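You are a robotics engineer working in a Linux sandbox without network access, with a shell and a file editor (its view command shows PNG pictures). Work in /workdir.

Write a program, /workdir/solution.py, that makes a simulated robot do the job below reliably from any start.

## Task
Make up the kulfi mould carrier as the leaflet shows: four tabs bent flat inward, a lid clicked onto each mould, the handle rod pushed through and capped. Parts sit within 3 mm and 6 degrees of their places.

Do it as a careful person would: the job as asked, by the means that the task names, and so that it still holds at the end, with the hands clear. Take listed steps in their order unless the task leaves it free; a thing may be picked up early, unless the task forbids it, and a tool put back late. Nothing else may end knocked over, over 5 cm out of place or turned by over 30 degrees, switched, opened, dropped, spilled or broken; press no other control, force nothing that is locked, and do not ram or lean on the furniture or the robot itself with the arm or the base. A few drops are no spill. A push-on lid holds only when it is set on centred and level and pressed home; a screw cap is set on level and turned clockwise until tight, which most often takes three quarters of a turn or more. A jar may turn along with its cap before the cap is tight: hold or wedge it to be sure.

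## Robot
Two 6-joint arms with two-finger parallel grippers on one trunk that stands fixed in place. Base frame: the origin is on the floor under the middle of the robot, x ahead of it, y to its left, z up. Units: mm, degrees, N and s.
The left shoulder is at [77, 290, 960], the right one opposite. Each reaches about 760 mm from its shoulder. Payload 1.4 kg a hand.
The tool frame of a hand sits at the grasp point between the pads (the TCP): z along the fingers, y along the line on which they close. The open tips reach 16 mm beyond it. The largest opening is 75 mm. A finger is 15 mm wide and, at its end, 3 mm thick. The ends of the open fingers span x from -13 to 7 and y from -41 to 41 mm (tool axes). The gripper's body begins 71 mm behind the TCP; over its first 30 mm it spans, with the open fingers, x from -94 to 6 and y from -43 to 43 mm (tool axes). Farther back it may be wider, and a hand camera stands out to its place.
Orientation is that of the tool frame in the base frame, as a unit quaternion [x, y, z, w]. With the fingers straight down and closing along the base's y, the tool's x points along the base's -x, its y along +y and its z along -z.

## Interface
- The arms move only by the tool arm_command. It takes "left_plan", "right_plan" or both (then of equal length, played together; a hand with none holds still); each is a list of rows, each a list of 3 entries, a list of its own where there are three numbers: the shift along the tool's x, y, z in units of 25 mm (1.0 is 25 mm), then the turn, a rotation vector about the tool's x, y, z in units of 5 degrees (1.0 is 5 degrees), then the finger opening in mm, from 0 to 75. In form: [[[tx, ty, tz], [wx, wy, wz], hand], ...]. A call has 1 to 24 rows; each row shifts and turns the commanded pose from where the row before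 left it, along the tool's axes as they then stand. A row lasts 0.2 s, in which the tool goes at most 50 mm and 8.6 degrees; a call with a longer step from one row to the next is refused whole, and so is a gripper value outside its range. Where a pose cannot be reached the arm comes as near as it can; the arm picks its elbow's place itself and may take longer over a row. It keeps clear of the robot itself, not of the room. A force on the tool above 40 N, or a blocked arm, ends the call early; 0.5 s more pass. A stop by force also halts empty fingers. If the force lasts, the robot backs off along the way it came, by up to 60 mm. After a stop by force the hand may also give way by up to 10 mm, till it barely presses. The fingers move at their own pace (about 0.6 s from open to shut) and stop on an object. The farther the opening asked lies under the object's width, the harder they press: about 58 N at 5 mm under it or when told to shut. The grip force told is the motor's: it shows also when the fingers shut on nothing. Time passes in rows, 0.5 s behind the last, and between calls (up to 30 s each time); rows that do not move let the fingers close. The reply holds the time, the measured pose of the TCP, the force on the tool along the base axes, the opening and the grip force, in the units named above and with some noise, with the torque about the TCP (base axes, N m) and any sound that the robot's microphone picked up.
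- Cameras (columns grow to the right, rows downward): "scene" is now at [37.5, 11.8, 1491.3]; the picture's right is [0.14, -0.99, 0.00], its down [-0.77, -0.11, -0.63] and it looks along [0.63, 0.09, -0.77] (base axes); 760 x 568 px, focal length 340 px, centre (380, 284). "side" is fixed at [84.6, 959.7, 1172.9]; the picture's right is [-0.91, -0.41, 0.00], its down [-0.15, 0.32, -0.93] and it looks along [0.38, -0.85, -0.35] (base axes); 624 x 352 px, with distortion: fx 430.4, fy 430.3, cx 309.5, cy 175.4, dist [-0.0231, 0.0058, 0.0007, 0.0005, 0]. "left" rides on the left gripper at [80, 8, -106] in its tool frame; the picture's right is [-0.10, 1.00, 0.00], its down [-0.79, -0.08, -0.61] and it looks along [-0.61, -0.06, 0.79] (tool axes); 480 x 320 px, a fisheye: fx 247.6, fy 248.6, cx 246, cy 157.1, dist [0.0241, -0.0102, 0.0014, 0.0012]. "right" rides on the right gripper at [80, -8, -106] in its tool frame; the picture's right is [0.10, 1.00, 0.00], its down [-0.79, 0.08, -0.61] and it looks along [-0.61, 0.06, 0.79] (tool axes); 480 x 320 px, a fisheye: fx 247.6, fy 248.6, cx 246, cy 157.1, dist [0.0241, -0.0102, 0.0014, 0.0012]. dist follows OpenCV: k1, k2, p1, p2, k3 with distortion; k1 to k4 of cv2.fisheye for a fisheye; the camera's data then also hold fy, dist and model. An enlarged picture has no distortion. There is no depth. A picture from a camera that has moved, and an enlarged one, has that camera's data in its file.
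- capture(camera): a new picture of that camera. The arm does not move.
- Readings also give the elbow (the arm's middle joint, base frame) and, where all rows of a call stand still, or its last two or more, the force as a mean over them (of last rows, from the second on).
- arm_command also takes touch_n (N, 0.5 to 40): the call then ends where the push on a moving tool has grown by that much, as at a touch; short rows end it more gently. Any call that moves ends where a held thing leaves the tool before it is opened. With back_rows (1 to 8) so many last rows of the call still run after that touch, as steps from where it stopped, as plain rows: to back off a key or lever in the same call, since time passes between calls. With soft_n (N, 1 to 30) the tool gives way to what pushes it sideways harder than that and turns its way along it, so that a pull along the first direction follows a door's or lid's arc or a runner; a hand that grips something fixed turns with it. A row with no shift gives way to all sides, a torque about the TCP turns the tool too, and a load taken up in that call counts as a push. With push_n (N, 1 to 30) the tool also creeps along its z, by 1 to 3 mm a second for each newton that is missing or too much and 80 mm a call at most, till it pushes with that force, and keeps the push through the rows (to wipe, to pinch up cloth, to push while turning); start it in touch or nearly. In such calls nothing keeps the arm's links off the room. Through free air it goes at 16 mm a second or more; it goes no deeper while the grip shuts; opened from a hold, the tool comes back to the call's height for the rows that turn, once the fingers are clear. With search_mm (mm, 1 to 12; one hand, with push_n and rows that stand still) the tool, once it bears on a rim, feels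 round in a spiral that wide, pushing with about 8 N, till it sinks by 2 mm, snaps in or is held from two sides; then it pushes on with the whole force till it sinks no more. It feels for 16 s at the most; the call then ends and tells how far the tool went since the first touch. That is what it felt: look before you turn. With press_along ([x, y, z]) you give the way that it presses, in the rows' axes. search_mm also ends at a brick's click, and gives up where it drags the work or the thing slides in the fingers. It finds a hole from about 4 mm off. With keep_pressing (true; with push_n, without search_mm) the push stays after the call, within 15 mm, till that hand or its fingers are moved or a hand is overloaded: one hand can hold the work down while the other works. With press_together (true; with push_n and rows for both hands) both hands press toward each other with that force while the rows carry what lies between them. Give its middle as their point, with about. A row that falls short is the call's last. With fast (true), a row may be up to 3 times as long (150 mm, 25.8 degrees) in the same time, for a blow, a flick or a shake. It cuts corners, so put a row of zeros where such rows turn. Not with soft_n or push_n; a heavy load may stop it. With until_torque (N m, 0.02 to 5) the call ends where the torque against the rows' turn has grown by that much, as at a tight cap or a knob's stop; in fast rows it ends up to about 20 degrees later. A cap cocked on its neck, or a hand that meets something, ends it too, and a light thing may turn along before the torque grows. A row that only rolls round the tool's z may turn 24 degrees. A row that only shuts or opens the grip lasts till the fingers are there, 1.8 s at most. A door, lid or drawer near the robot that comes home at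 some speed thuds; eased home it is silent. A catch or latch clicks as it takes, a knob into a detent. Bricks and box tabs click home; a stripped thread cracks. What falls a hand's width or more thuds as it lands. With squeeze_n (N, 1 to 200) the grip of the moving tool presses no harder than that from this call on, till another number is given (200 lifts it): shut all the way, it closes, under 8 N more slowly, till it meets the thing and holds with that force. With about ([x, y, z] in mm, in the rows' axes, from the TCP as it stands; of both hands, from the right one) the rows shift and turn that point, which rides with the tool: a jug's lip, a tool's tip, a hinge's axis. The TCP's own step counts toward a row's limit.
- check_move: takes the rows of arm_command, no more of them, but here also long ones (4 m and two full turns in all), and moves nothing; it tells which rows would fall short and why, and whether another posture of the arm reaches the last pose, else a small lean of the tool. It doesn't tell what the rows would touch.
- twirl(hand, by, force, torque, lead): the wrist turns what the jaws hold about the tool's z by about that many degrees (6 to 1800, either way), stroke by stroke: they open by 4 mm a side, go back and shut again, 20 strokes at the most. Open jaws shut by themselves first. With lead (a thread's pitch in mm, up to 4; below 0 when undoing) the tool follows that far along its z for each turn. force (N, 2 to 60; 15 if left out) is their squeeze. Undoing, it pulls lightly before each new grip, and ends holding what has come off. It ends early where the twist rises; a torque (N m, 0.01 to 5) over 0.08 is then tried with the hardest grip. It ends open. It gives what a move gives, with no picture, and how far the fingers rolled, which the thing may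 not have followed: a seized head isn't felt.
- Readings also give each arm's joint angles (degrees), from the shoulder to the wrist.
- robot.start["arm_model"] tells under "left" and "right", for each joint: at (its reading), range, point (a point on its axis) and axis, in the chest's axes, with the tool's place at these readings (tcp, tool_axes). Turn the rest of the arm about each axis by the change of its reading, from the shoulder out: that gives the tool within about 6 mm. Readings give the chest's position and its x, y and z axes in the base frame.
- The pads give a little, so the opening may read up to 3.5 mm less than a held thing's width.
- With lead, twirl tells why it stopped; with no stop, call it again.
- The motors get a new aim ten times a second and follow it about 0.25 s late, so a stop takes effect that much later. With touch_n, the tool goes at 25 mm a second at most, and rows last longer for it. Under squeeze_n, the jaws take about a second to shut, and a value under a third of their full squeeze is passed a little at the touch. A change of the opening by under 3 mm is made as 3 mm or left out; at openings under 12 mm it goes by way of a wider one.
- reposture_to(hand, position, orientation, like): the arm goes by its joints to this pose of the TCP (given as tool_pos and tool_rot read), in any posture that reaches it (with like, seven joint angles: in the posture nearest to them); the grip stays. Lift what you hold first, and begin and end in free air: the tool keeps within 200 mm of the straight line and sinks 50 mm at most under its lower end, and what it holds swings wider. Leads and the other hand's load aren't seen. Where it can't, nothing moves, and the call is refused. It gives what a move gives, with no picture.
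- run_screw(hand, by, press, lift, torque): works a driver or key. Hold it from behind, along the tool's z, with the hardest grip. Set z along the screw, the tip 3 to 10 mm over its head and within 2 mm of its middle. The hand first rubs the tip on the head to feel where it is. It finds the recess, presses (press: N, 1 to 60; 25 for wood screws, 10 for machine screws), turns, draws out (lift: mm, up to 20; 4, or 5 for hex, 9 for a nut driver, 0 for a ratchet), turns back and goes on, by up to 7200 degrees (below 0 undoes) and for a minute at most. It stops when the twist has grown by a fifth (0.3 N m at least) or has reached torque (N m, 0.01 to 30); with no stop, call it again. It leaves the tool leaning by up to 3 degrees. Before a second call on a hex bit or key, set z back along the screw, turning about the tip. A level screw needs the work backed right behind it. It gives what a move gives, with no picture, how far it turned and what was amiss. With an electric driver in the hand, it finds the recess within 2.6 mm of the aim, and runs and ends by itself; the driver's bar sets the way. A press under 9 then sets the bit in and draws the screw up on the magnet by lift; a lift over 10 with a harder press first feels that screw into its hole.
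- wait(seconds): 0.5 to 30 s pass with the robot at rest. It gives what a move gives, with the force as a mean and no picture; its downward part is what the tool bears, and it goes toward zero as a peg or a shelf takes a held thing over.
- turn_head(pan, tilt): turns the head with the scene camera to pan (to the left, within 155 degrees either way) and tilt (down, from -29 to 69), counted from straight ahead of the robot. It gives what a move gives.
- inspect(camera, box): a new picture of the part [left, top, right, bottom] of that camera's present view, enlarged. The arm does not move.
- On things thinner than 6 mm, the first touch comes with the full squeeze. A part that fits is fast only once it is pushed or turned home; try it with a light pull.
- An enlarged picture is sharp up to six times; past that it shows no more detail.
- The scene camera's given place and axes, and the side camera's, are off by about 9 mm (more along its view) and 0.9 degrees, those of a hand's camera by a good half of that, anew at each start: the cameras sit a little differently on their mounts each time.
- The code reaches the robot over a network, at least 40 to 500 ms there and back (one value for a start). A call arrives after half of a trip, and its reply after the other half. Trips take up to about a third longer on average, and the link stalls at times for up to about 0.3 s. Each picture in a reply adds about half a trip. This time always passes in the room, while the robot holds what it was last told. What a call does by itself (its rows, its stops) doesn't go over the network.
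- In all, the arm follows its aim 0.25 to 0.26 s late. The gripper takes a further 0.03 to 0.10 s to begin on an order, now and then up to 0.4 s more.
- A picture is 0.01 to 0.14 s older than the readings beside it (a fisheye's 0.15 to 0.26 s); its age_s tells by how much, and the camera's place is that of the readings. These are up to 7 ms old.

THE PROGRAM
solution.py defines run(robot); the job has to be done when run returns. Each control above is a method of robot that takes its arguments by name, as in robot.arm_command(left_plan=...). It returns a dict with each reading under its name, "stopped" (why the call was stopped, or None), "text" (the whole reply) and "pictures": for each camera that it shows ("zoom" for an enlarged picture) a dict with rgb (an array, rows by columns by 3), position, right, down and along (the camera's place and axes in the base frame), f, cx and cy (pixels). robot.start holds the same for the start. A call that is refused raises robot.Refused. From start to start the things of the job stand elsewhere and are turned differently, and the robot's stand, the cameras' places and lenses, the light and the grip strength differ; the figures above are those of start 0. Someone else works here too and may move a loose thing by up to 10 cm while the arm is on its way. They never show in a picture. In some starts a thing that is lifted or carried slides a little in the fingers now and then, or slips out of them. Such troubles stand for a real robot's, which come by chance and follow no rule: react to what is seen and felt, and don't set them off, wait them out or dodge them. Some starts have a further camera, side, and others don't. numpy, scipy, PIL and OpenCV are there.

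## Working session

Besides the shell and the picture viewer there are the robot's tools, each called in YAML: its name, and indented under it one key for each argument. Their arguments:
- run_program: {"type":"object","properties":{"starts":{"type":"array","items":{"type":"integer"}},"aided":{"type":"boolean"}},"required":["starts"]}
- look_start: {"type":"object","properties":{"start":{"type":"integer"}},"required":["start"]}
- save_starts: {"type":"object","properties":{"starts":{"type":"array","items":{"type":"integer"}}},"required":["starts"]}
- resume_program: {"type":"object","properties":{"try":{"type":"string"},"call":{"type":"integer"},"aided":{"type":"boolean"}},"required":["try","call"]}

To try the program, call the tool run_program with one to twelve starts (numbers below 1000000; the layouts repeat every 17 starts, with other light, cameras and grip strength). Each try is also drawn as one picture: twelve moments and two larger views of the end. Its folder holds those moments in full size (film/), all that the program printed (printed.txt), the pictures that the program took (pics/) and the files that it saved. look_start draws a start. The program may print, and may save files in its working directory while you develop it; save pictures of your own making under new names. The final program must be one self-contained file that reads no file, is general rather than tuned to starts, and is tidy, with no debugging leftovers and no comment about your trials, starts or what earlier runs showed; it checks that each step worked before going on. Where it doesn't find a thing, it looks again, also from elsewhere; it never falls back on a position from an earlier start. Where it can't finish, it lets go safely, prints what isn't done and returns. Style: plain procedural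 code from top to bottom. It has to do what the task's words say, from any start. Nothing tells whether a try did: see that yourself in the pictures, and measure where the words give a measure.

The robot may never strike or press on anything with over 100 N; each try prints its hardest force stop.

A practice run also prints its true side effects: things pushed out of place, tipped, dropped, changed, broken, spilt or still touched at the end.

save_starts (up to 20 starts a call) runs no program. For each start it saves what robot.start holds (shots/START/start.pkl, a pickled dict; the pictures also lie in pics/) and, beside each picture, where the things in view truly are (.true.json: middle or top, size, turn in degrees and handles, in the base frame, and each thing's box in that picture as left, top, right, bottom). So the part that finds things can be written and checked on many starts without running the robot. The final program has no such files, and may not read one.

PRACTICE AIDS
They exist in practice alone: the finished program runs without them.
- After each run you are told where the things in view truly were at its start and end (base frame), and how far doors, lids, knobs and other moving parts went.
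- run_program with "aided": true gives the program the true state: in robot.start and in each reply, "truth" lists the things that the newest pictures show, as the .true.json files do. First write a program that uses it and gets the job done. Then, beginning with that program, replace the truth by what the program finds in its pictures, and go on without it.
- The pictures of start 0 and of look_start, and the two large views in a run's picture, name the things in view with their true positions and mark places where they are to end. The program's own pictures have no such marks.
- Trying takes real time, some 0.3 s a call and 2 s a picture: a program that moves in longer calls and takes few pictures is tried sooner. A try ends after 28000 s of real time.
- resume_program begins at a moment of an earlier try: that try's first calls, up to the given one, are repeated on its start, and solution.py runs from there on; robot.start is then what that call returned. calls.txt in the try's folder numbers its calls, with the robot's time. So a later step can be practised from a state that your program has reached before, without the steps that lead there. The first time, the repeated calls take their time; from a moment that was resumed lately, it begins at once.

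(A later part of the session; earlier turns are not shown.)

run_program:
  starts: [54,56,58,61,65,64,51,52,53,55,57,59]

```text
start 54: the program ran to its end; ended at 1117 s after 622 calls; force stops 0; side effects: none; picture: runs/033_start54/film.png
truly, at the start (base frame, mm): carrier pan middle [526.0, 191.0, 786.0], turned -100.0 degrees; hole plate middle [561.0, 518.0, 822.0], turned 88.0 degrees; kulfi mould middle [533.0, 44.0, 803.0], turned -174.0 degrees; kulfi mould middle [685.0, -182.0, 803.0], turned 99.0 degrees; kulfi mould middle [495.0, -239.0, 803.0], turned 176.0 degrees; kulfi mould middle [373.0, 147.0, 803.0], turned -30.0 degrees; kulfi mould middle [604.0, 41.0, 803.0], turned 103.0 degrees; kulfi mould middle [694.0, -98.0, 803.0], turned -20.0 degrees; handle rod middle [432.0, 458.0, 780.0], turned 174.0 degrees; mould lid middle [390.0, 66.0, 766.0], turned -105.0 degrees; mould lid middle [379.0, -86.0, 766.0], turned -84.0 degrees; mould lid middle [384.0, -183.0, 766.0], turned -68.0 degrees; mould lid middle [392.0, -13.0, 766.0], turned -86.0 degrees; mould lid middle [467.0, -77.0, 766.0], turned -104.0 degrees; mould lid middle [473.0, -167.0, 766.0], turned -97.0 degrees; rod cap middle [356.0, 529.0, 768.0], turned -49.0 degrees
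truly, at the end (base frame, mm): carrier pan middle [398.0, 140.0, 786.0], turned -89.0 degrees; hole plate middle [399.0, 139.0, 858.0], turned 91.0 degrees; kulfi mould middle [365.0, 198.0, 806.0], turned -156.0 degrees; kulfi mould middle [366.0, 138.0, 805.0], turned 141.0 degrees; kulfi mould middle [432.0, 139.0, 805.0], turned -152.0 degrees; kulfi mould middle [431.0, 198.0, 805.0], turned -24.0 degrees; kulfi mould middle [432.0, 82.0, 805.0], turned 29.0 degrees; kulfi mould middle [366.0, 82.0, 805.0], turned -4.0 degrees; handle rod middle [398.0, 140.0, 894.0], turned -179.0 degrees; mould lid middle [432.0, 82.0, 845.0], turned -88.0 degrees; mould lid middle [431.0, 198.0, 845.0], turned -78.0 degrees; mould lid middle [432.0, 139.0, 845.0], turned -51.0 degrees; mould lid middle [366.0, 82.0, 845.0], turned -104.0 degrees; mould lid middle [365.0, 198.0, 845.0], turned -86.0 degrees; mould lid middle [366.0, 138.0, 845.0], turned -68.0 degrees; rod cap middle [400.0, 18.0, 894.0], turned 1.0 degrees
Taking stock, because a pose is out of the right arm's reach.
The carrier is made up.

start 56: the program ran to its end; ended at 1174 s after 679 calls; force stops 0; side effects: none; picture: runs/033_start56/film.png
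truly, at the start (base frame, mm): carrier pan middle [454.0, 237.0, 786.0], turned -179.0 degrees; hole plate middle [544.0, 580.0, 824.0], turned -96.0 degrees; kulfi mould middle [586.0, 110.0, 803.0], turned -26.0 degrees; kulfi mould middle [699.0, -56.0, 803.0], turned -88.0 degrees; kulfi mould middle [691.0, 57.0, 803.0], turned -139.0 degrees; kulfi mould middle [475.0, 124.0, 803.0], turned -34.0 degrees; kulfi mould middle [588.0, -159.0, 803.0], turned 74.0 degrees; kulfi mould middle [395.0, -219.0, 803.0], turned -93.0 degrees; handle rod middle [384.0, 495.0, 780.0], turned -172.0 degrees; mould lid middle [395.0, 55.0, 766.0], turned -90.0 degrees; mould lid middle [395.0, -23.0, 766.0], turned 117.0 degrees; mould lid middle [377.0, -93.0, 766.0], turned 90.0 degrees; mould lid middle [468.0, 27.0, 766.0], turned -92.0 degrees; mould lid middle [352.0, 125.0, 766.0], turned -20.0 degrees; mould lid middle [451.0, -140.0, 766.0], turned -112.0 degrees; rod cap middle [602.0, 301.0, 768.0], turned 22.0 degrees
truly, at the end (base frame, mm): carrier pan middle [391.0, 145.0, 786.0], turned -90.0 degrees; hole plate middle [392.0, 144.0, 858.0], turned -90.0 degrees; kulfi mould middle [359.0, 202.0, 805.0], turned -20.0 degrees; kulfi mould middle [361.0, 85.0, 805.0], turned -76.0 degrees; kulfi mould middle [425.0, 85.0, 805.0], turned -119.0 degrees; kulfi mould middle [426.0, 203.0, 805.0], turned -26.0 degrees; kulfi mould middle [359.0, 143.0, 805.0], turned 116.0 degrees; kulfi mould middle [426.0, 144.0, 805.0], turned -64.0 degrees; handle rod middle [391.0, 145.0, 894.0], turned -180.0 degrees; mould lid middle [426.0, 144.0, 845.0], turned -96.0 degrees; mould lid middle [361.0, 85.0, 845.0], turned 109.0 degrees; mould lid middle [359.0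, 202.0, 845.0], turned 71.0 degrees; mould lid middle [425.0, 85.0, 845.0], turned -86.0 degrees; mould lid middle [426.0, 203.0, 845.0], turned -13.0 degrees; mould lid middle [359.0, 143.0, 845.0], turned -81.0 degrees; rod cap middle [392.0, 23.0, 894.0], turned 0.0 degrees
Taking stock, because the left arm was stopped: stopped in row 5 (left hand): the held thing left the tool; the commanded pose is now the measured one.
Taking stock, because the pan has slipped out of the fingers.
The carrier is made up.

start 58: the program ran to its end; ended at 1124 s after 591 calls; force stops 0; side effects: none; picture: runs/033_start58/film.png
truly, at the start (base frame, mm): carrier pan middle [508.0, 155.0, 786.0], turned -80.0 degrees; hole plate middle [566.0, 542.0, 819.0], turned 88.0 degrees; kulfi mould middle [691.0, -129.0, 803.0], turned 16.0 degrees; kulfi mould middle [495.0, -205.0, 803.0], turned 101.0 degrees; kulfi mould middle [666.0, -215.0, 803.0], turned -168.0 degrees; kulfi mould middle [634.0, 0.0, 803.0], turned -51.0 degrees; kulfi mould middle [616.0, -289.0, 803.0], turned 74.0 degrees; kulfi mould middle [617.0, -124.0, 809.0], turned -99.0 degrees; handle rod middle [439.0, 469.0, 780.0], turned -176.0 degrees; mould lid middle [370.0, -31.0, 766.0], turned -5.0 degrees; mould lid middle [391.0, -123.0, 766.0], turned -123.0 degrees; mould lid middle [423.0, -246.0, 766.0], turned 72.0 degrees; mould lid middle [457.0, -20.0, 766.0], turned 51.0 degrees; mould lid middle [376.0, 73.0, 766.0], turned -51.0 degrees; mould lid middle [527.0, -287.0, 766.0], turned 39.0 degrees; rod cap middle [564.0, 326.0, 768.0], turned -40.0 degrees
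truly, at the end (base frame, mm): carrier pan middle [413.0, 142.0, 786.0], turned -91.0 degrees; hole plate middle [412.0, 140.0, 858.0], turned 89.0 degrees; kulfi mould middle [378.0, 85.0, 806.0], turned 44.0 degrees; kulfi mould middle [446.0, 199.0, 806.0], turned 143.0 degrees; kulfi mould middle [381.0, 201.0, 806.0], turned -115.0 degrees; kulfi mould middle [444.0, 83.0, 805.0], turned -34.0 degrees; kulfi mould middle [380.0, 143.0, 806.0], turned 138.0 degrees; kulfi mould middle [446.0, 141.0, 806.0], turned -86.0 degrees; handle rod middle [412.0, 142.0, 894.0], turned 178.0 degrees; mould lid middle [446.0, 199.0, 845.0], turned -10.0 degrees; mould lid middle [446.0, 141.0, 845.0], turned -118.0 degrees; mould lid middle [380.0, 142.0, 845.0], turned 113.0 degrees; mould lid middle [381.0, 200.0, 845.0], turned 68.0 degrees; mould lid middle [444.0, 83.0, 845.0], turned -50.0 degrees; mould lid middle [378.0, 85.0, 845.0], turned 75.0 degrees; rod cap middle [409.0, 20.0, 894.0], turned -2.0 degrees
The carrier is made up.

start 61: the program ran to its end; ended at 1186 s after 691 calls; force stops 0; side effects: none; picture: runs/033_start61/film.png
truly, at the start (base frame, mm): carrier pan middle [515.0, 200.0, 786.0], turned -90.0 degrees; hole plate middle [534.0, 464.0, 824.0], turned -81.0 degrees; kulfi mould middle [387.0, 135.0, 803.0], turned 118.0 degrees; kulfi mould middle [473.0, -193.0, 803.0], turned 151.0 degrees; kulfi mould middle [468.0, 9.0, 803.0], turned -106.0 degrees; kulfi mould middle [688.0, -68.0, 803.0], turned -4.0 degrees; kulfi mould middle [596.0, -226.0, 803.0], turned 64.0 degrees; kulfi mould middle [681.0, 26.0, 803.0], turned 35.0 degrees; handle rod middle [414.0, 507.0, 780.0], turned -179.0 degrees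; mould lid middle [383.0, 53.0, 766.0], turned -97.0 degrees; mould lid middle [380.0, -124.0, 766.0], turned 82.0 degrees; mould lid middle [400.0, -205.0, 766.0], turned 116.0 degrees; mould lid middle [576.0, 59.0, 766.0], turned 92.0 degrees; mould lid middle [693.0, -149.0, 766.0], turned 82.0 degrees; mould lid middle [461.0, -103.0, 766.0], turned -139.0 degrees; rod cap middle [359.0, 373.0, 768.0], turned -179.0 degrees
truly, at the end (base frame, mm): carrier pan middle [406.0, 109.0, 786.0], turned -92.0 degrees; hole plate middle [406.0, 109.0, 858.0], turned -92.0 degrees; kulfi mould middle [440.0, 166.0, 805.0], turned 122.0 degrees; kulfi mould middle [375.0, 170.0, 805.0], turned -171.0 degrees; kulfi mould middle [438.0, 108.0, 805.0], turned -103.0 degrees; kulfi mould middle [369.0, 53.0, 805.0], turned 9.0 degrees; kulfi mould middle [372.0, 109.0, 806.0], turned 121.0 degrees; kulfi mould middle [436.0, 52.0, 806.0], turned 49.0 degrees; handle rod middle [407.0, 111.0, 894.0], turned 178.0 degrees; mould lid middle [375.0, 170.0, 845.0], turned -93.0 degrees; mould lid middle [440.0, 166.0, 845.0], turned 101.0 degrees; mould lid middle [372.0, 110.0, 845.0], turned 156.0 degrees; mould lid middle [436.0, 51.0, 845.0], turned 97.0 degrees; mould lid middle [369.0, 53.0, 845.0], turned 136.0 degrees; mould lid middle [438.0, 108.0, 845.0], turned -125.0 degrees; rod cap middle [402.0, -11.0, 894.0], turned 178.0 degrees
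The carrier is made up.

start 65: the program ran to its end; ended at 1033 s after 585 calls; force stops 0; side effects: none; picture: runs/033_start65/film.png
truly, at the start (base frame, mm): carrier pan middle [508.0, 212.0, 786.0], turned -95.0 degrees; hole plate middle [493.0, 506.0, 824.0], turned -88.0 degrees; kulfi mould middle [514.0, -253.0, 803.0], turned -177.0 degrees; kulfi mould middle [651.0, -49.0, 803.0], turned 10.0 degrees; kulfi mould middle [492.0, 58.0, 803.0], turned 146.0 degrees; kulfi mould middle [585.0, 46.0, 803.0], turned -109.0 degrees; kulfi mould middle [503.0, -75.0, 809.0], turned -90.0 degrees; kulfi mould middle [633.0, -128.0, 803.0], turned 163.0 degrees; handle rod middle [373.0, 397.0, 780.0], turned -168.0 degrees; mould lid middle [340.0, 85.0, 766.0], turned 45.0 degrees; mould lid middle [386.0, 207.0, 766.0], turned 115.0 degrees; mould lid middle [336.0, -171.0, 766.0], turned -79.0 degrees; mould lid middle [361.0, -1.0, 766.0], turned 132.0 degrees; mould lid middle [412.0, -90.0, 766.0], turned -154.0 degrees; mould lid middle [417.0, -190.0, 766.0], turned -163.0 degrees; rod cap middle [361.0, 640.0, 768.0], turned 67.0 degrees
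truly, at the end (base frame, mm): carrier pan middle [440.0, 135.0, 786.0], turned -92.0 degrees; hole plate middle [441.0, 134.0, 858.0], turned -92.0 degrees; kulfi mould middle [405.0, 78.0, 806.0], turned -110.0 degrees; kulfi mould middle [472.0, 76.0, 805.0], turned 36.0 degrees; kulfi mould middle [408.0, 136.0, 805.0], turned 157.0 degrees; kulfi mould middle [410.0, 194.0, 805.0], turned -105.0 degrees; kulfi mould middle [476.0, 191.0, 805.0], turned -62.0 degrees; kulfi mould middle [475.0, 133.0, 805.0], turned -169.0 degrees; handle rod middle [442.0, 135.0, 894.0], turned 179.0 degrees; mould lid middle [472.0, 76.0, 845.0], turned 1.0 degrees; mould lid middle [408.0, 136.0, 845.0], turned 106.0 degrees; mould lid middle [410.0, 194.0, 845.0], turned -51.0 degrees; mould lid middle [475.0, 133.0, 845.0], turned 123.0 degrees; mould lid middle [476.0, 191.0, 845.0], turned -149.0 degrees; mould lid middle [405.0, 78.0, 845.0], turned -99.0 degrees; rod cap middle [439.0, 13.0, 894.0], turned 179.0 degrees
The carrier is made up.

start 64: the program ran to its end; ended at 1423 s after 767 calls; force stops 0; side effects: none; picture: runs/033_start64/film.png
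truly, at the start (base frame, mm): carrier pan middle [495.0, 205.0, 786.0], turned -92.0 degrees; hole plate middle [549.0, 505.0, 824.0], turned 90.0 degrees; kulfi mould middle [376.0, 194.0, 803.0], turned -130.0 degrees; kulfi mould middle [669.0, -54.0, 803.0], turned 125.0 degrees; kulfi mould middle [600.0, 68.0, 803.0], turned 111.0 degrees; kulfi mould middle [381.0, 126.0, 803.0], turned 162.0 degrees; kulfi mould middle [591.0, -226.0, 803.0], turned 101.0 degrees; kulfi mould middle [673.0, -224.0, 803.0], turned -95.0 degrees; handle rod middle [416.0, 464.0, 780.0], turned 180.0 degrees; mould lid middle [416.0, -121.0, 766.0], turned -5.0 degrees; mould lid middle [465.0, -208.0, 766.0], turned -7.0 degrees; mould lid middle [404.0, 2.0, 766.0], turned 172.0 degrees; mould lid middle [360.0, 298.0, 766.0], turned 94.0 degrees; mould lid middle [711.0, 81.0, 766.0], turned 168.0 degrees; mould lid middle [390.0, -220.0, 766.0], turned -64.0 degrees; rod cap middle [352.0, 522.0, 768.0], turned -102.0 degrees
truly, at the end (base frame, mm): carrier pan middle [400.0, 87.0, 786.0], turned -89.0 degrees; hole plate middle [400.0, 87.0, 858.0], turned 91.0 degrees; kulfi mould middle [432.0, 88.0, 806.0], turned -148.0 degrees; kulfi mould middle [368.0, 28.0, 805.0], turned 145.0 degrees; kulfi mould middle [434.0, 28.0, 806.0], turned 84.0 degrees; kulfi mould middle [365.0, 144.0, 805.0], turned 160.0 degrees; kulfi mould middle [431.0, 147.0, 805.0], turned 143.0 degrees; kulfi mould middle [366.0, 85.0, 806.0], turned -39.0 degrees; handle rod middle [416.0, 464.0, 780.0], turned 180.0 degrees; mould lid middle [432.0, 88.0, 845.0], turned 4.0 degrees; mould lid middle [434.0, 28.0, 845.0], turned 26.0 degrees; mould lid middle [365.0, 144.0, 845.0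], turned 178.0 degrees; mould lid middle [431.0, 147.0, 845.0], turned 53.0 degrees; mould lid middle [711.0, 81.0, 766.0], turned 168.0 degrees; mould lid middle [366.0, 86.0, 845.0], turned -21.0 degrees; rod cap middle [352.0, 522.0, 768.0], turned -102.0 degrees
Taking stock, because a pose is out of the right arm's reach.
Taking stock, because a mould is missing.
Taking stock, because a mould is missing.
Taking stock, because a mould is missing.
Taking stock, because a mould is missing.
Taking stock, because a mould is missing.
Taking stock, because a mould is missing.
Taking stock, because a mould is missing.
Taking stock, because a mould is missing.
Taking stock, because the mould is not where it was.
Taking stock, because a mould is missing.
Taking stock, because a mould is missing.
Taking stock, because a mould is missing.
Taking stock, because a mould is missing.
Taking stock, because a mould is missing.
Taking stock, because a mould is missing.
Not done: moulds in the holes (5 of 6); lids clicked on (4 of 6); rod through the eyes (0 of 1); cap clicked on (0 of 1).

start 51: the program ran to its end; ended at 1120 s after 661 calls; force stops 0; side effects: none; picture: runs/033_start51/film.png
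truly, at the start (base frame, mm): carrier pan middle [515.0, 152.0, 786.0], turned -85.0 degrees; hole plate middle [533.0, 449.0, 824.0], turned -80.0 degrees; kulfi mould middle [665.0, -43.0, 803.0], turned -152.0 degrees; kulfi mould middle [682.0, -267.0, 803.0], turned 155.0 degrees; kulfi mould middle [685.0, -152.0, 803.0], turned 31.0 degrees; kulfi mould middle [479.0, -215.0, 803.0], turned 88.0 degrees; kulfi mould middle [565.0, -282.0, 803.0], turned 5.0 degrees; kulfi mould middle [438.0, -303.0, 803.0], turned 137.0 degrees; handle rod middle [407.0, 461.0, 780.0], turned -173.0 degrees; mould lid middle [392.0, 136.0, 766.0], turned -150.0 degrees; mould lid middle [381.0, 23.0, 766.0], turned 64.0 degrees; mould lid middle [417.0, -220.0, 766.0], turned -94.0 degrees; mould lid middle [467.0, -2.0, 766.0], turned -176.0 degrees; mould lid middle [482.0, -116.0, 766.0], turned -93.0 degrees; mould lid middle [408.0, -129.0, 766.0], turned -166.0 degrees; rod cap middle [611.0, 218.0, 768.0], turned 0.0 degrees
truly, at the end (base frame, mm): carrier pan middle [415.0, 98.0, 786.0], turned -91.0 degrees; hole plate middle [415.0, 97.0, 858.0], turned -91.0 degrees; kulfi mould middle [446.0, 37.0, 805.0], turned -134.0 degrees; kulfi mould middle [381.0, 96.0, 805.0], turned -153.0 degrees; kulfi mould middle [381.0, 38.0, 805.0], turned 57.0 degrees; kulfi mould middle [384.0, 156.0, 805.0], turned 129.0 degrees; kulfi mould middle [448.0, 96.0, 805.0], turned 48.0 degrees; kulfi mould middle [448.0, 154.0, 805.0], turned -171.0 degrees; handle rod middle [416.0, 98.0, 894.0], turned 179.0 degrees; mould lid middle [448.0, 154.0, 845.0], turned -170.0 degrees; mould lid middle [381.0, 96.0, 845.0], turned 43.0 degrees; mould lid middle [446.0, 37.0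, 845.0], turned -65.0 degrees; mould lid middle [381.0, 38.0, 845.0], turned -172.0 degrees; mould lid middle [384.0, 156.0, 845.0], turned -65.0 degrees; mould lid middle [448.0, 96.0, 845.0], turned -162.0 degrees; rod cap middle [413.0, -24.0, 894.0], turned -1.0 degrees
The carrier is made up.

start 52: the program ran to its end; ended at 1146 s after 617 calls; force stops 0; side effects: none; picture: runs/033_start52/film.png
truly, at the start (base frame, mm): carrier pan middle [464.0, 198.0, 786.0], turned -89.0 degrees; hole plate middle [488.0, 478.0, 824.0], turned -90.0 degrees; kulfi mould middle [532.0, 49.0, 803.0], turned 37.0 degrees; kulfi mould middle [526.0, -250.0, 803.0], turned -93.0 degrees; kulfi mould middle [641.0, 4.0, 803.0], turned -44.0 degrees; kulfi mould middle [344.0, 194.0, 803.0], turned 102.0 degrees; kulfi mould middle [634.0, -71.0, 803.0], turned 95.0 degrees; kulfi mould middle [603.0, -223.0, 803.0], turned -42.0 degrees; handle rod middle [343.0, 455.0, 780.0], turned -169.0 degrees; mould lid middle [332.0, -222.0, 766.0], turned -81.0 degrees; mould lid middle [332.0, -58.0, 766.0], turned -108.0 degrees; mould lid middle [343.0, -139.0, 766.0], turned 139.0 degrees; mould lid middle [339.0, 66.0, 766.0], turned 94.0 degrees; mould lid middle [422.0, 42.0, 766.0], turned -73.0 degrees; mould lid middle [421.0, -162.0, 766.0], turned 167.0 degrees; rod cap middle [450.0, 332.0, 768.0], turned 33.0 degrees
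truly, at the end (base frame, mm): carrier pan middle [387.0, 168.0, 786.0], turned -90.0 degrees; hole plate middle [387.0, 169.0, 858.0], turned -90.0 degrees; kulfi mould middle [421.0, 227.0, 805.0], turned 19.0 degrees; kulfi mould middle [355.0, 109.0, 805.0], turned -42.0 degrees; kulfi mould middle [420.0, 111.0, 805.0], turned -26.0 degrees; kulfi mould middle [355.0, 227.0, 805.0], turned 107.0 degrees; kulfi mould middle [353.0, 167.0, 806.0], turned 120.0 degrees; kulfi mould middle [420.0, 168.0, 806.0], turned 3.0 degrees; handle rod middle [387.0, 171.0, 894.0], turned -180.0 degrees; mould lid middle [420.0, 111.0, 845.0], turned -70.0 degrees; mould lid middle [355.0, 227.0, 845.0], turned -127.0 degrees; mould lid middle [420.0, 168.0, 845.0], turned 153.0 degrees; mould lid middle [353.0, 168.0, 845.0], turned 85.0 degrees; mould lid middle [421.0, 227.0, 845.0], turned -82.0 degrees; mould lid middle [355.0, 109.0, 845.0], turned -146.0 degrees; rod cap middle [388.0, 49.0, 894.0], turned 0.0 degrees
Taking stock, because the lid is not where it was.
The carrier is made up.

start 53: the program ran to its end; ended at 1028 s after 565 calls; force stops 0; side effects: none; picture: runs/033_start53/film.png
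truly, at the start (base frame, mm): carrier pan middle [471.0, 180.0, 786.0], turned 14.0 degrees; hole plate middle [549.0, 458.0, 819.0], turned 92.0 degrees; kulfi mould middle [485.0, -185.0, 803.0], turned -106.0 degrees; kulfi mould middle [672.0, -184.0, 803.0], turned 81.0 degrees; kulfi mould middle [692.0, 63.0, 803.0], turned 163.0 degrees; kulfi mould middle [578.0, -197.0, 803.0], turned -16.0 degrees; kulfi mould middle [691.0, -9.0, 803.0], turned -145.0 degrees; kulfi mould middle [553.0, -87.0, 809.0], turned -90.0 degrees; handle rod middle [414.0, 539.0, 780.0], turned 178.0 degrees; mould lid middle [461.0, 306.0, 766.0], turned -91.0 degrees; mould lid middle [481.0, -28.0, 766.0], turned -6.0 degrees; mould lid middle [348.0, -23.0, 766.0], turned -126.0 degrees; mould lid middle [376.0, 51.0, 766.0], turned -10.0 degrees; mould lid middle [387.0, -185.0, 766.0], turned -59.0 degrees; mould lid middle [399.0, -102.0, 766.0], turned -87.0 degrees; rod cap middle [480.0, 538.0, 768.0], turned 12.0 degrees
truly, at the end (base frame, mm): carrier pan middle [405.0, 134.0, 786.0], turned 90.0 degrees; hole plate middle [405.0, 133.0, 858.0], turned 90.0 degrees; kulfi mould middle [371.0, 191.0, 805.0], turned -63.0 degrees; kulfi mould middle [438.0, 134.0, 805.0], turned 135.0 degrees; kulfi mould middle [437.0, 74.0, 805.0], turned -178.0 degrees; kulfi mould middle [371.0, 75.0, 805.0], turned 36.0 degrees; kulfi mould middle [371.0, 132.0, 805.0], turned -118.0 degrees; kulfi mould middle [437.0, 192.0, 805.0], turned -58.0 degrees; handle rod middle [405.0, 135.0, 894.0], turned -180.0 degrees; mould lid middle [371.0, 191.0, 845.0], turned -157.0 degrees; mould lid middle [437.0, 74.0, 845.0], turned 13.0 degrees; mould lid middle [371.0, 75.0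, 845.0], turned -106.0 degrees; mould lid middle [437.0, 192.0, 845.0], turned 8.0 degrees; mould lid middle [371.0, 132.0, 845.0], turned -28.0 degrees; mould lid middle [438.0, 134.0, 845.0], turned -83.0 degrees; rod cap middle [406.0, 13.0, 894.0], turned 0.0 degrees
The carrier is made up.

start 55: the program ran to its end; ended at 1090 s after 667 calls; force stops 0; side effects: none; picture: runs/033_start55/film.png
truly, at the start (base frame, mm): carrier pan middle [500.0, 47.0, 786.0], turned 94.0 degrees; hole plate middle [528.0, 375.0, 824.0], turned -100.0 degrees; kulfi mould middle [685.0, -301.0, 803.0], turned -147.0 degrees; kulfi mould middle [618.0, -84.0, 803.0], turned 102.0 degrees; kulfi mould middle [689.0, -202.0, 803.0], turned 84.0 degrees; kulfi mould middle [553.0, -163.0, 809.0], turned -90.0 degrees; kulfi mould middle [630.0, -394.0, 803.0], turned 36.0 degrees; kulfi mould middle [390.0, -242.0, 803.0], turned 68.0 degrees; handle rod middle [404.0, 321.0, 780.0], turned -177.0 degrees; mould lid middle [466.0, -227.0, 766.0], turned 114.0 degrees; mould lid middle [405.0, -123.0, 766.0], turned 105.0 degrees; mould lid middle [416.0, -330.0, 766.0], turned 172.0 degrees; mould lid middle [479.0, -139.0, 766.0], turned -85.0 degrees; mould lid middle [380.0, -35.0, 766.0], turned -101.0 degrees; mould lid middle [467.0, -402.0, 766.0], turned 167.0 degrees; rod cap middle [388.0, 79.0, 768.0], turned 145.0 degrees
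truly, at the end (base frame, mm): carrier pan middle [401.0, 60.0, 786.0], turned 91.0 degrees; hole plate middle [400.0, 60.0, 858.0], turned -89.0 degrees; kulfi mould middle [368.0, 0.0, 806.0], turned -104.0 degrees; kulfi mould middle [432.0, 61.0, 805.0], turned 117.0 degrees; kulfi mould middle [369.0, 60.0, 805.0], turned 125.0 degrees; kulfi mould middle [368.0, 118.0, 806.0], turned -47.0 degrees; kulfi mould middle [434.0, 3.0, 805.0], turned 42.0 degrees; kulfi mould middle [433.0, 118.0, 805.0], turned 110.0 degrees; handle rod middle [401.0, 62.0, 894.0], turned -179.0 degrees; mould lid middle [433.0, 118.0, 845.0], turned 158.0 degrees; mould lid middle [369.0, 60.0, 845.0], turned 133.0 degrees; mould lid middle [434.0, 3.0, 845.0], turned -146.0 degrees; mould lid middle [368.0, 118.0, 845.0], turned -53.0 degrees; mould lid middle [432.0, 61.0, 845.0], turned -94.0 degrees; mould lid middle [368.0, 0.0, 845.0], turned -87.0 degrees; rod cap middle [403.0, -60.0, 894.0], turned -179.0 degrees
The carrier is made up.

start 57: the program ran to its end; ended at 1158 s after 633 calls; force stops 0; side effects: none; picture: runs/033_start57/film.png
truly, at the start (base frame, mm): carrier pan middle [479.0, 187.0, 786.0], turned 174.0 degrees; hole plate middle [569.0, 512.0, 820.0], turned 92.0 degrees; kulfi mould middle [694.0, -48.0, 803.0], turned -132.0 degrees; kulfi mould middle [685.0, -208.0, 803.0], turned 1.0 degrees; kulfi mould middle [681.0, -147.0, 803.0], turned 5.0 degrees; kulfi mould middle [520.0, 48.0, 803.0], turned 85.0 degrees; kulfi mould middle [389.0, -279.0, 803.0], turned 115.0 degrees; kulfi mould middle [646.0, -267.0, 803.0], turned -98.0 degrees; handle rod middle [432.0, 429.0, 780.0], turned 161.0 degrees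; mould lid middle [380.0, 3.0, 766.0], turned 81.0 degrees; mould lid middle [379.0, -150.0, 766.0], turned -72.0 degrees; mould lid middle [461.0, -276.0, 766.0], turned -17.0 degrees; mould lid middle [451.0, -16.0, 766.0], turned 169.0 degrees; mould lid middle [454.0, -112.0, 766.0], turned -97.0 degrees; mould lid middle [472.0, -203.0, 766.0], turned 177.0 degrees; rod cap middle [463.0, 38.0, 768.0], turned 178.0 degrees
truly, at the end (base frame, mm): carrier pan middle [387.0, 163.0, 786.0], turned -91.0 degrees; hole plate middle [386.0, 165.0, 858.0], turned 88.0 degrees; kulfi mould middle [417.0, 106.0, 807.0], turned -103.0 degrees; kulfi mould middle [354.0, 165.0, 806.0], turned 53.0 degrees; kulfi mould middle [352.0, 107.0, 805.0], turned 21.0 degrees; kulfi mould middle [420.0, 223.0, 806.0], turned 79.0 degrees; kulfi mould middle [419.0, 164.0, 805.0], turned 144.0 degrees; kulfi mould middle [356.0, 224.0, 806.0], turned -45.0 degrees; handle rod middle [432.0, 429.0, 780.0], turned 161.0 degrees; mould lid middle [380.0, 3.0, 766.0], turned 81.0 degrees; mould lid middle [379.0, -150.0, 766.0], turned -72.0 degrees; mould lid middle [461.0, -276.0, 766.0], turned -17.0 degrees; mould lid middle [451.0, -16.0, 766.0], turned 169.0 degrees; mould lid middle [454.0, -112.0, 766.0], turned -97.0 degrees; mould lid middle [472.0, -203.0, 766.0], turned 177.0 degrees; rod cap middle [440.0, -357.0, 768.0], turned -62.0 degrees
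Taking stock, because a mould is not on the carrier.
Taking stock, because a mould is missing.
Taking stock, because a mould is missing.
Taking stock, because a mould is missing.
Taking stock, because a mould is missing.
Taking stock, because a mould is missing.
Taking stock, because a mould is missing.
Taking stock, because a mould is missing.
Taking stock, because a mould is missing.
Taking stock, because a mould is missing.
Taking stock, because a mould is missing.
Taking stock, because a mould is missing.
Taking stock, because a mould is missing.
Taking stock, because a mould is missing.
Taking stock, because a mould is missing.
Taking stock, because no way to bring a mould to the carrier.
Not done: moulds in the holes (5 of 6); lids clicked on (0 of 6); rod through the eyes (0 of 1); cap clicked on (0 of 1).

start 59: the program ran to its end; ended at 1356 s after 655 calls; force stops 0; side effects: none; picture: runs/033_start59/film.png
truly, at the start (base frame, mm): carrier pan middle [533.0, 205.0, 786.0], turned 92.0 degrees; hole plate middle [537.0, 450.0, 824.0], turned -91.0 degrees; kulfi mould middle [502.0, -20.0, 803.0], turned -125.0 degrees; kulfi mould middle [689.0, 53.0, 803.0], turned -103.0 degrees; kulfi mould middle [678.0, -17.0, 803.0], turned 150.0 degrees; kulfi mould middle [488.0, -94.0, 803.0], turned 71.0 degrees; kulfi mould middle [690.0, -128.0, 803.0], turned 89.0 degrees; kulfi mould middle [505.0, -180.0, 803.0], turned -143.0 degrees; handle rod middle [409.0, 522.0, 780.0], turned 178.0 degrees; mould lid middle [403.0, -224.0, 766.0], turned 5.0 degrees; mould lid middle [392.0, 88.0, 766.0], turned -159.0 degrees; mould lid middle [414.0, -29.0, 766.0], turned -95.0 degrees; mould lid middle [471.0, 55.0, 766.0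], turned -90.0 degrees; mould lid middle [399.0, 339.0, 766.0], turned 118.0 degrees; mould lid middle [608.0, -184.0, 766.0], turned -76.0 degrees; rod cap middle [413.0, 215.0, 768.0], turned -26.0 degrees
truly, at the end (base frame, mm): carrier pan middle [426.0, 121.0, 786.0], turned 90.0 degrees; hole plate middle [427.0, 120.0, 858.0], turned -90.0 degrees; kulfi mould middle [459.0, 121.0, 805.0], turned -119.0 degrees; kulfi mould middle [459.0, 61.0, 805.0], turned -82.0 degrees; kulfi mould middle [392.0, 62.0, 805.0], turned 168.0 degrees; kulfi mould middle [393.0, 179.0, 805.0], turned 101.0 degrees; kulfi mould middle [394.0, 121.0, 805.0], turned 128.0 degrees; kulfi mould middle [459.0, 179.0, 805.0], turned -100.0 degrees; handle rod middle [427.0, 122.0, 894.0], turned 180.0 degrees; mould lid middle [459.0, 121.0, 845.0], turned 30.0 degrees; mould lid middle [393.0, 179.0, 845.0], turned -141.0 degrees; mould lid middle [394.0, 121.0, 845.0], turned -81.0 degrees; mould lid middle [459.0, 61.0, 845.0], turned -95.0 degrees; mould lid middle [459.0, 179.0, 845.0], turned 65.0 degrees; mould lid middle [392.0, 62.0, 845.0], turned -35.0 degrees; rod cap middle [426.0, 0.0, 894.0], turned 0.0 degrees
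The carrier is made up.
```

```bash
cd /workdir; ls; ls dev dev/old; wc -l dev/*.py | tail -80
```

```text
dev
pics
runs
shots
solution.py
start0
dev:
a.png
arm.py
armerr.pkl
b.png
ba.py
base.py
base_old.py
brief.sh
build.sh
c.png
d1.txt
d2.txt
devrun.py
dims.pkl
dry.py
e_k.py
e_settle.py
edit.py
exp.py
exp2.py
exp3.py
exp4.py
exp5.py
exp6.py
fail10.pkl
fail13.pkl
fail14.pkl
fail15.pkl
fail16.pkl
fail2.pkl
fail4.pkl
fail6.pkl
fit0.py
job.py
kin0.py
last.py
layouts.py
lib.py
load.py
logw.py
main.py
mont.py
old
ov.py
plan.py
replay.py
rows.py
see.py
seg.sh
shape.py
steps.py
steps_log.py
survey.py
t1.py
t10.py
t11.py
t12.py
t13.py
t14.py
t15.py
t16.py
t17.py
t18.py
t19.py
t2.py
t20.py
t21.py
t22.py
t23.py
t24.py
t25.py
t26.py
t27.py
t28.py
t29.py
t3.py
t30.py
t31.py
t32.py
t33.py
t34.py
t35.py
t36.py
t37.py
t38.py
t39.py
t4.py
t40.py
t41.py
t42.py
t43.py
t44.py
t45.py
t46.py
t47.py
t48.py
t49.py
t5.py
t50.py
t51.py
t52.py
t53.py
t6.py
t7.py
t8.py
t9.py
t9b.py
texts.py
truecam.pkl
v1.py
world.pkl

dev/old:
028.py
031.py
032.py
033.py
    34 dev/exp3.py
    34 dev/exp4.py
    25 dev/exp5.py
     4 dev/exp6.py
    85 dev/fit0.py
   799 dev/job.py
    22 dev/kin0.py
     8 dev/last.py
    28 dev/layouts.py
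    69 dev/lib.py
    42 dev/load.py
    22 dev/logw.py
   132 dev/main.py
    15 dev/mont.py
     9 dev/ov.py
   385 dev/plan.py
    19 dev/replay.py
     7 dev/rows.py
   191 dev/see.py
   172 dev/shape.py
   338 dev/steps.py
    12 dev/steps_log.py
    81 dev/survey.py
    24 dev/t1.py
    17 dev/t10.py
    11 dev/t11.py
    30 dev/t12.py
    15 dev/t13.py
    16 dev/t14.py
    12 dev/t15.py
    14 dev/t16.py
    19 dev/t17.py
    15 dev/t18.py
    17 dev/t19.py
    20 dev/t2.py
     7 dev/t20.py
    12 dev/t21.py
    14 dev/t22.py
     9 dev/t23.py
    26 dev/t24.py
    13 dev/t25.py
    14 dev/t26.py
    10 dev/t27.py
     8 dev/t28.py
    14 dev/t29.py
    37 dev/t3.py
    11 dev/t30.py
    26 dev/t31.py
    10 dev/t32.py
    10 dev/t33.py
    14 dev/t34.py
    11 dev/t35.py
    11 dev/t36.py
    14 dev/t37.py
    15 dev/t38.py
    19 dev/t39.py
    33 dev/t4.py
    24 dev/t40.py
    13 dev/t41.py
    18 dev/t42.py
    16 dev/t43.py
    10 dev/t44.py
    25 dev/t45.py
    11 dev/t46.py
    14 dev/t47.py
    18 dev/t48.py
    16 dev/t49.py
    20 dev/t5.py
    13 dev/t50.py
     8 dev/t51.py
    16 dev/t52.py
    20 dev/t53.py
    54 dev/t6.py
    11 dev/t7.py
    24 dev/t8.py
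    33 dev/t9.py
    30 dev/t9b.py
     8 dev/texts.py
     8 dev/v1.py
  4335 total
```

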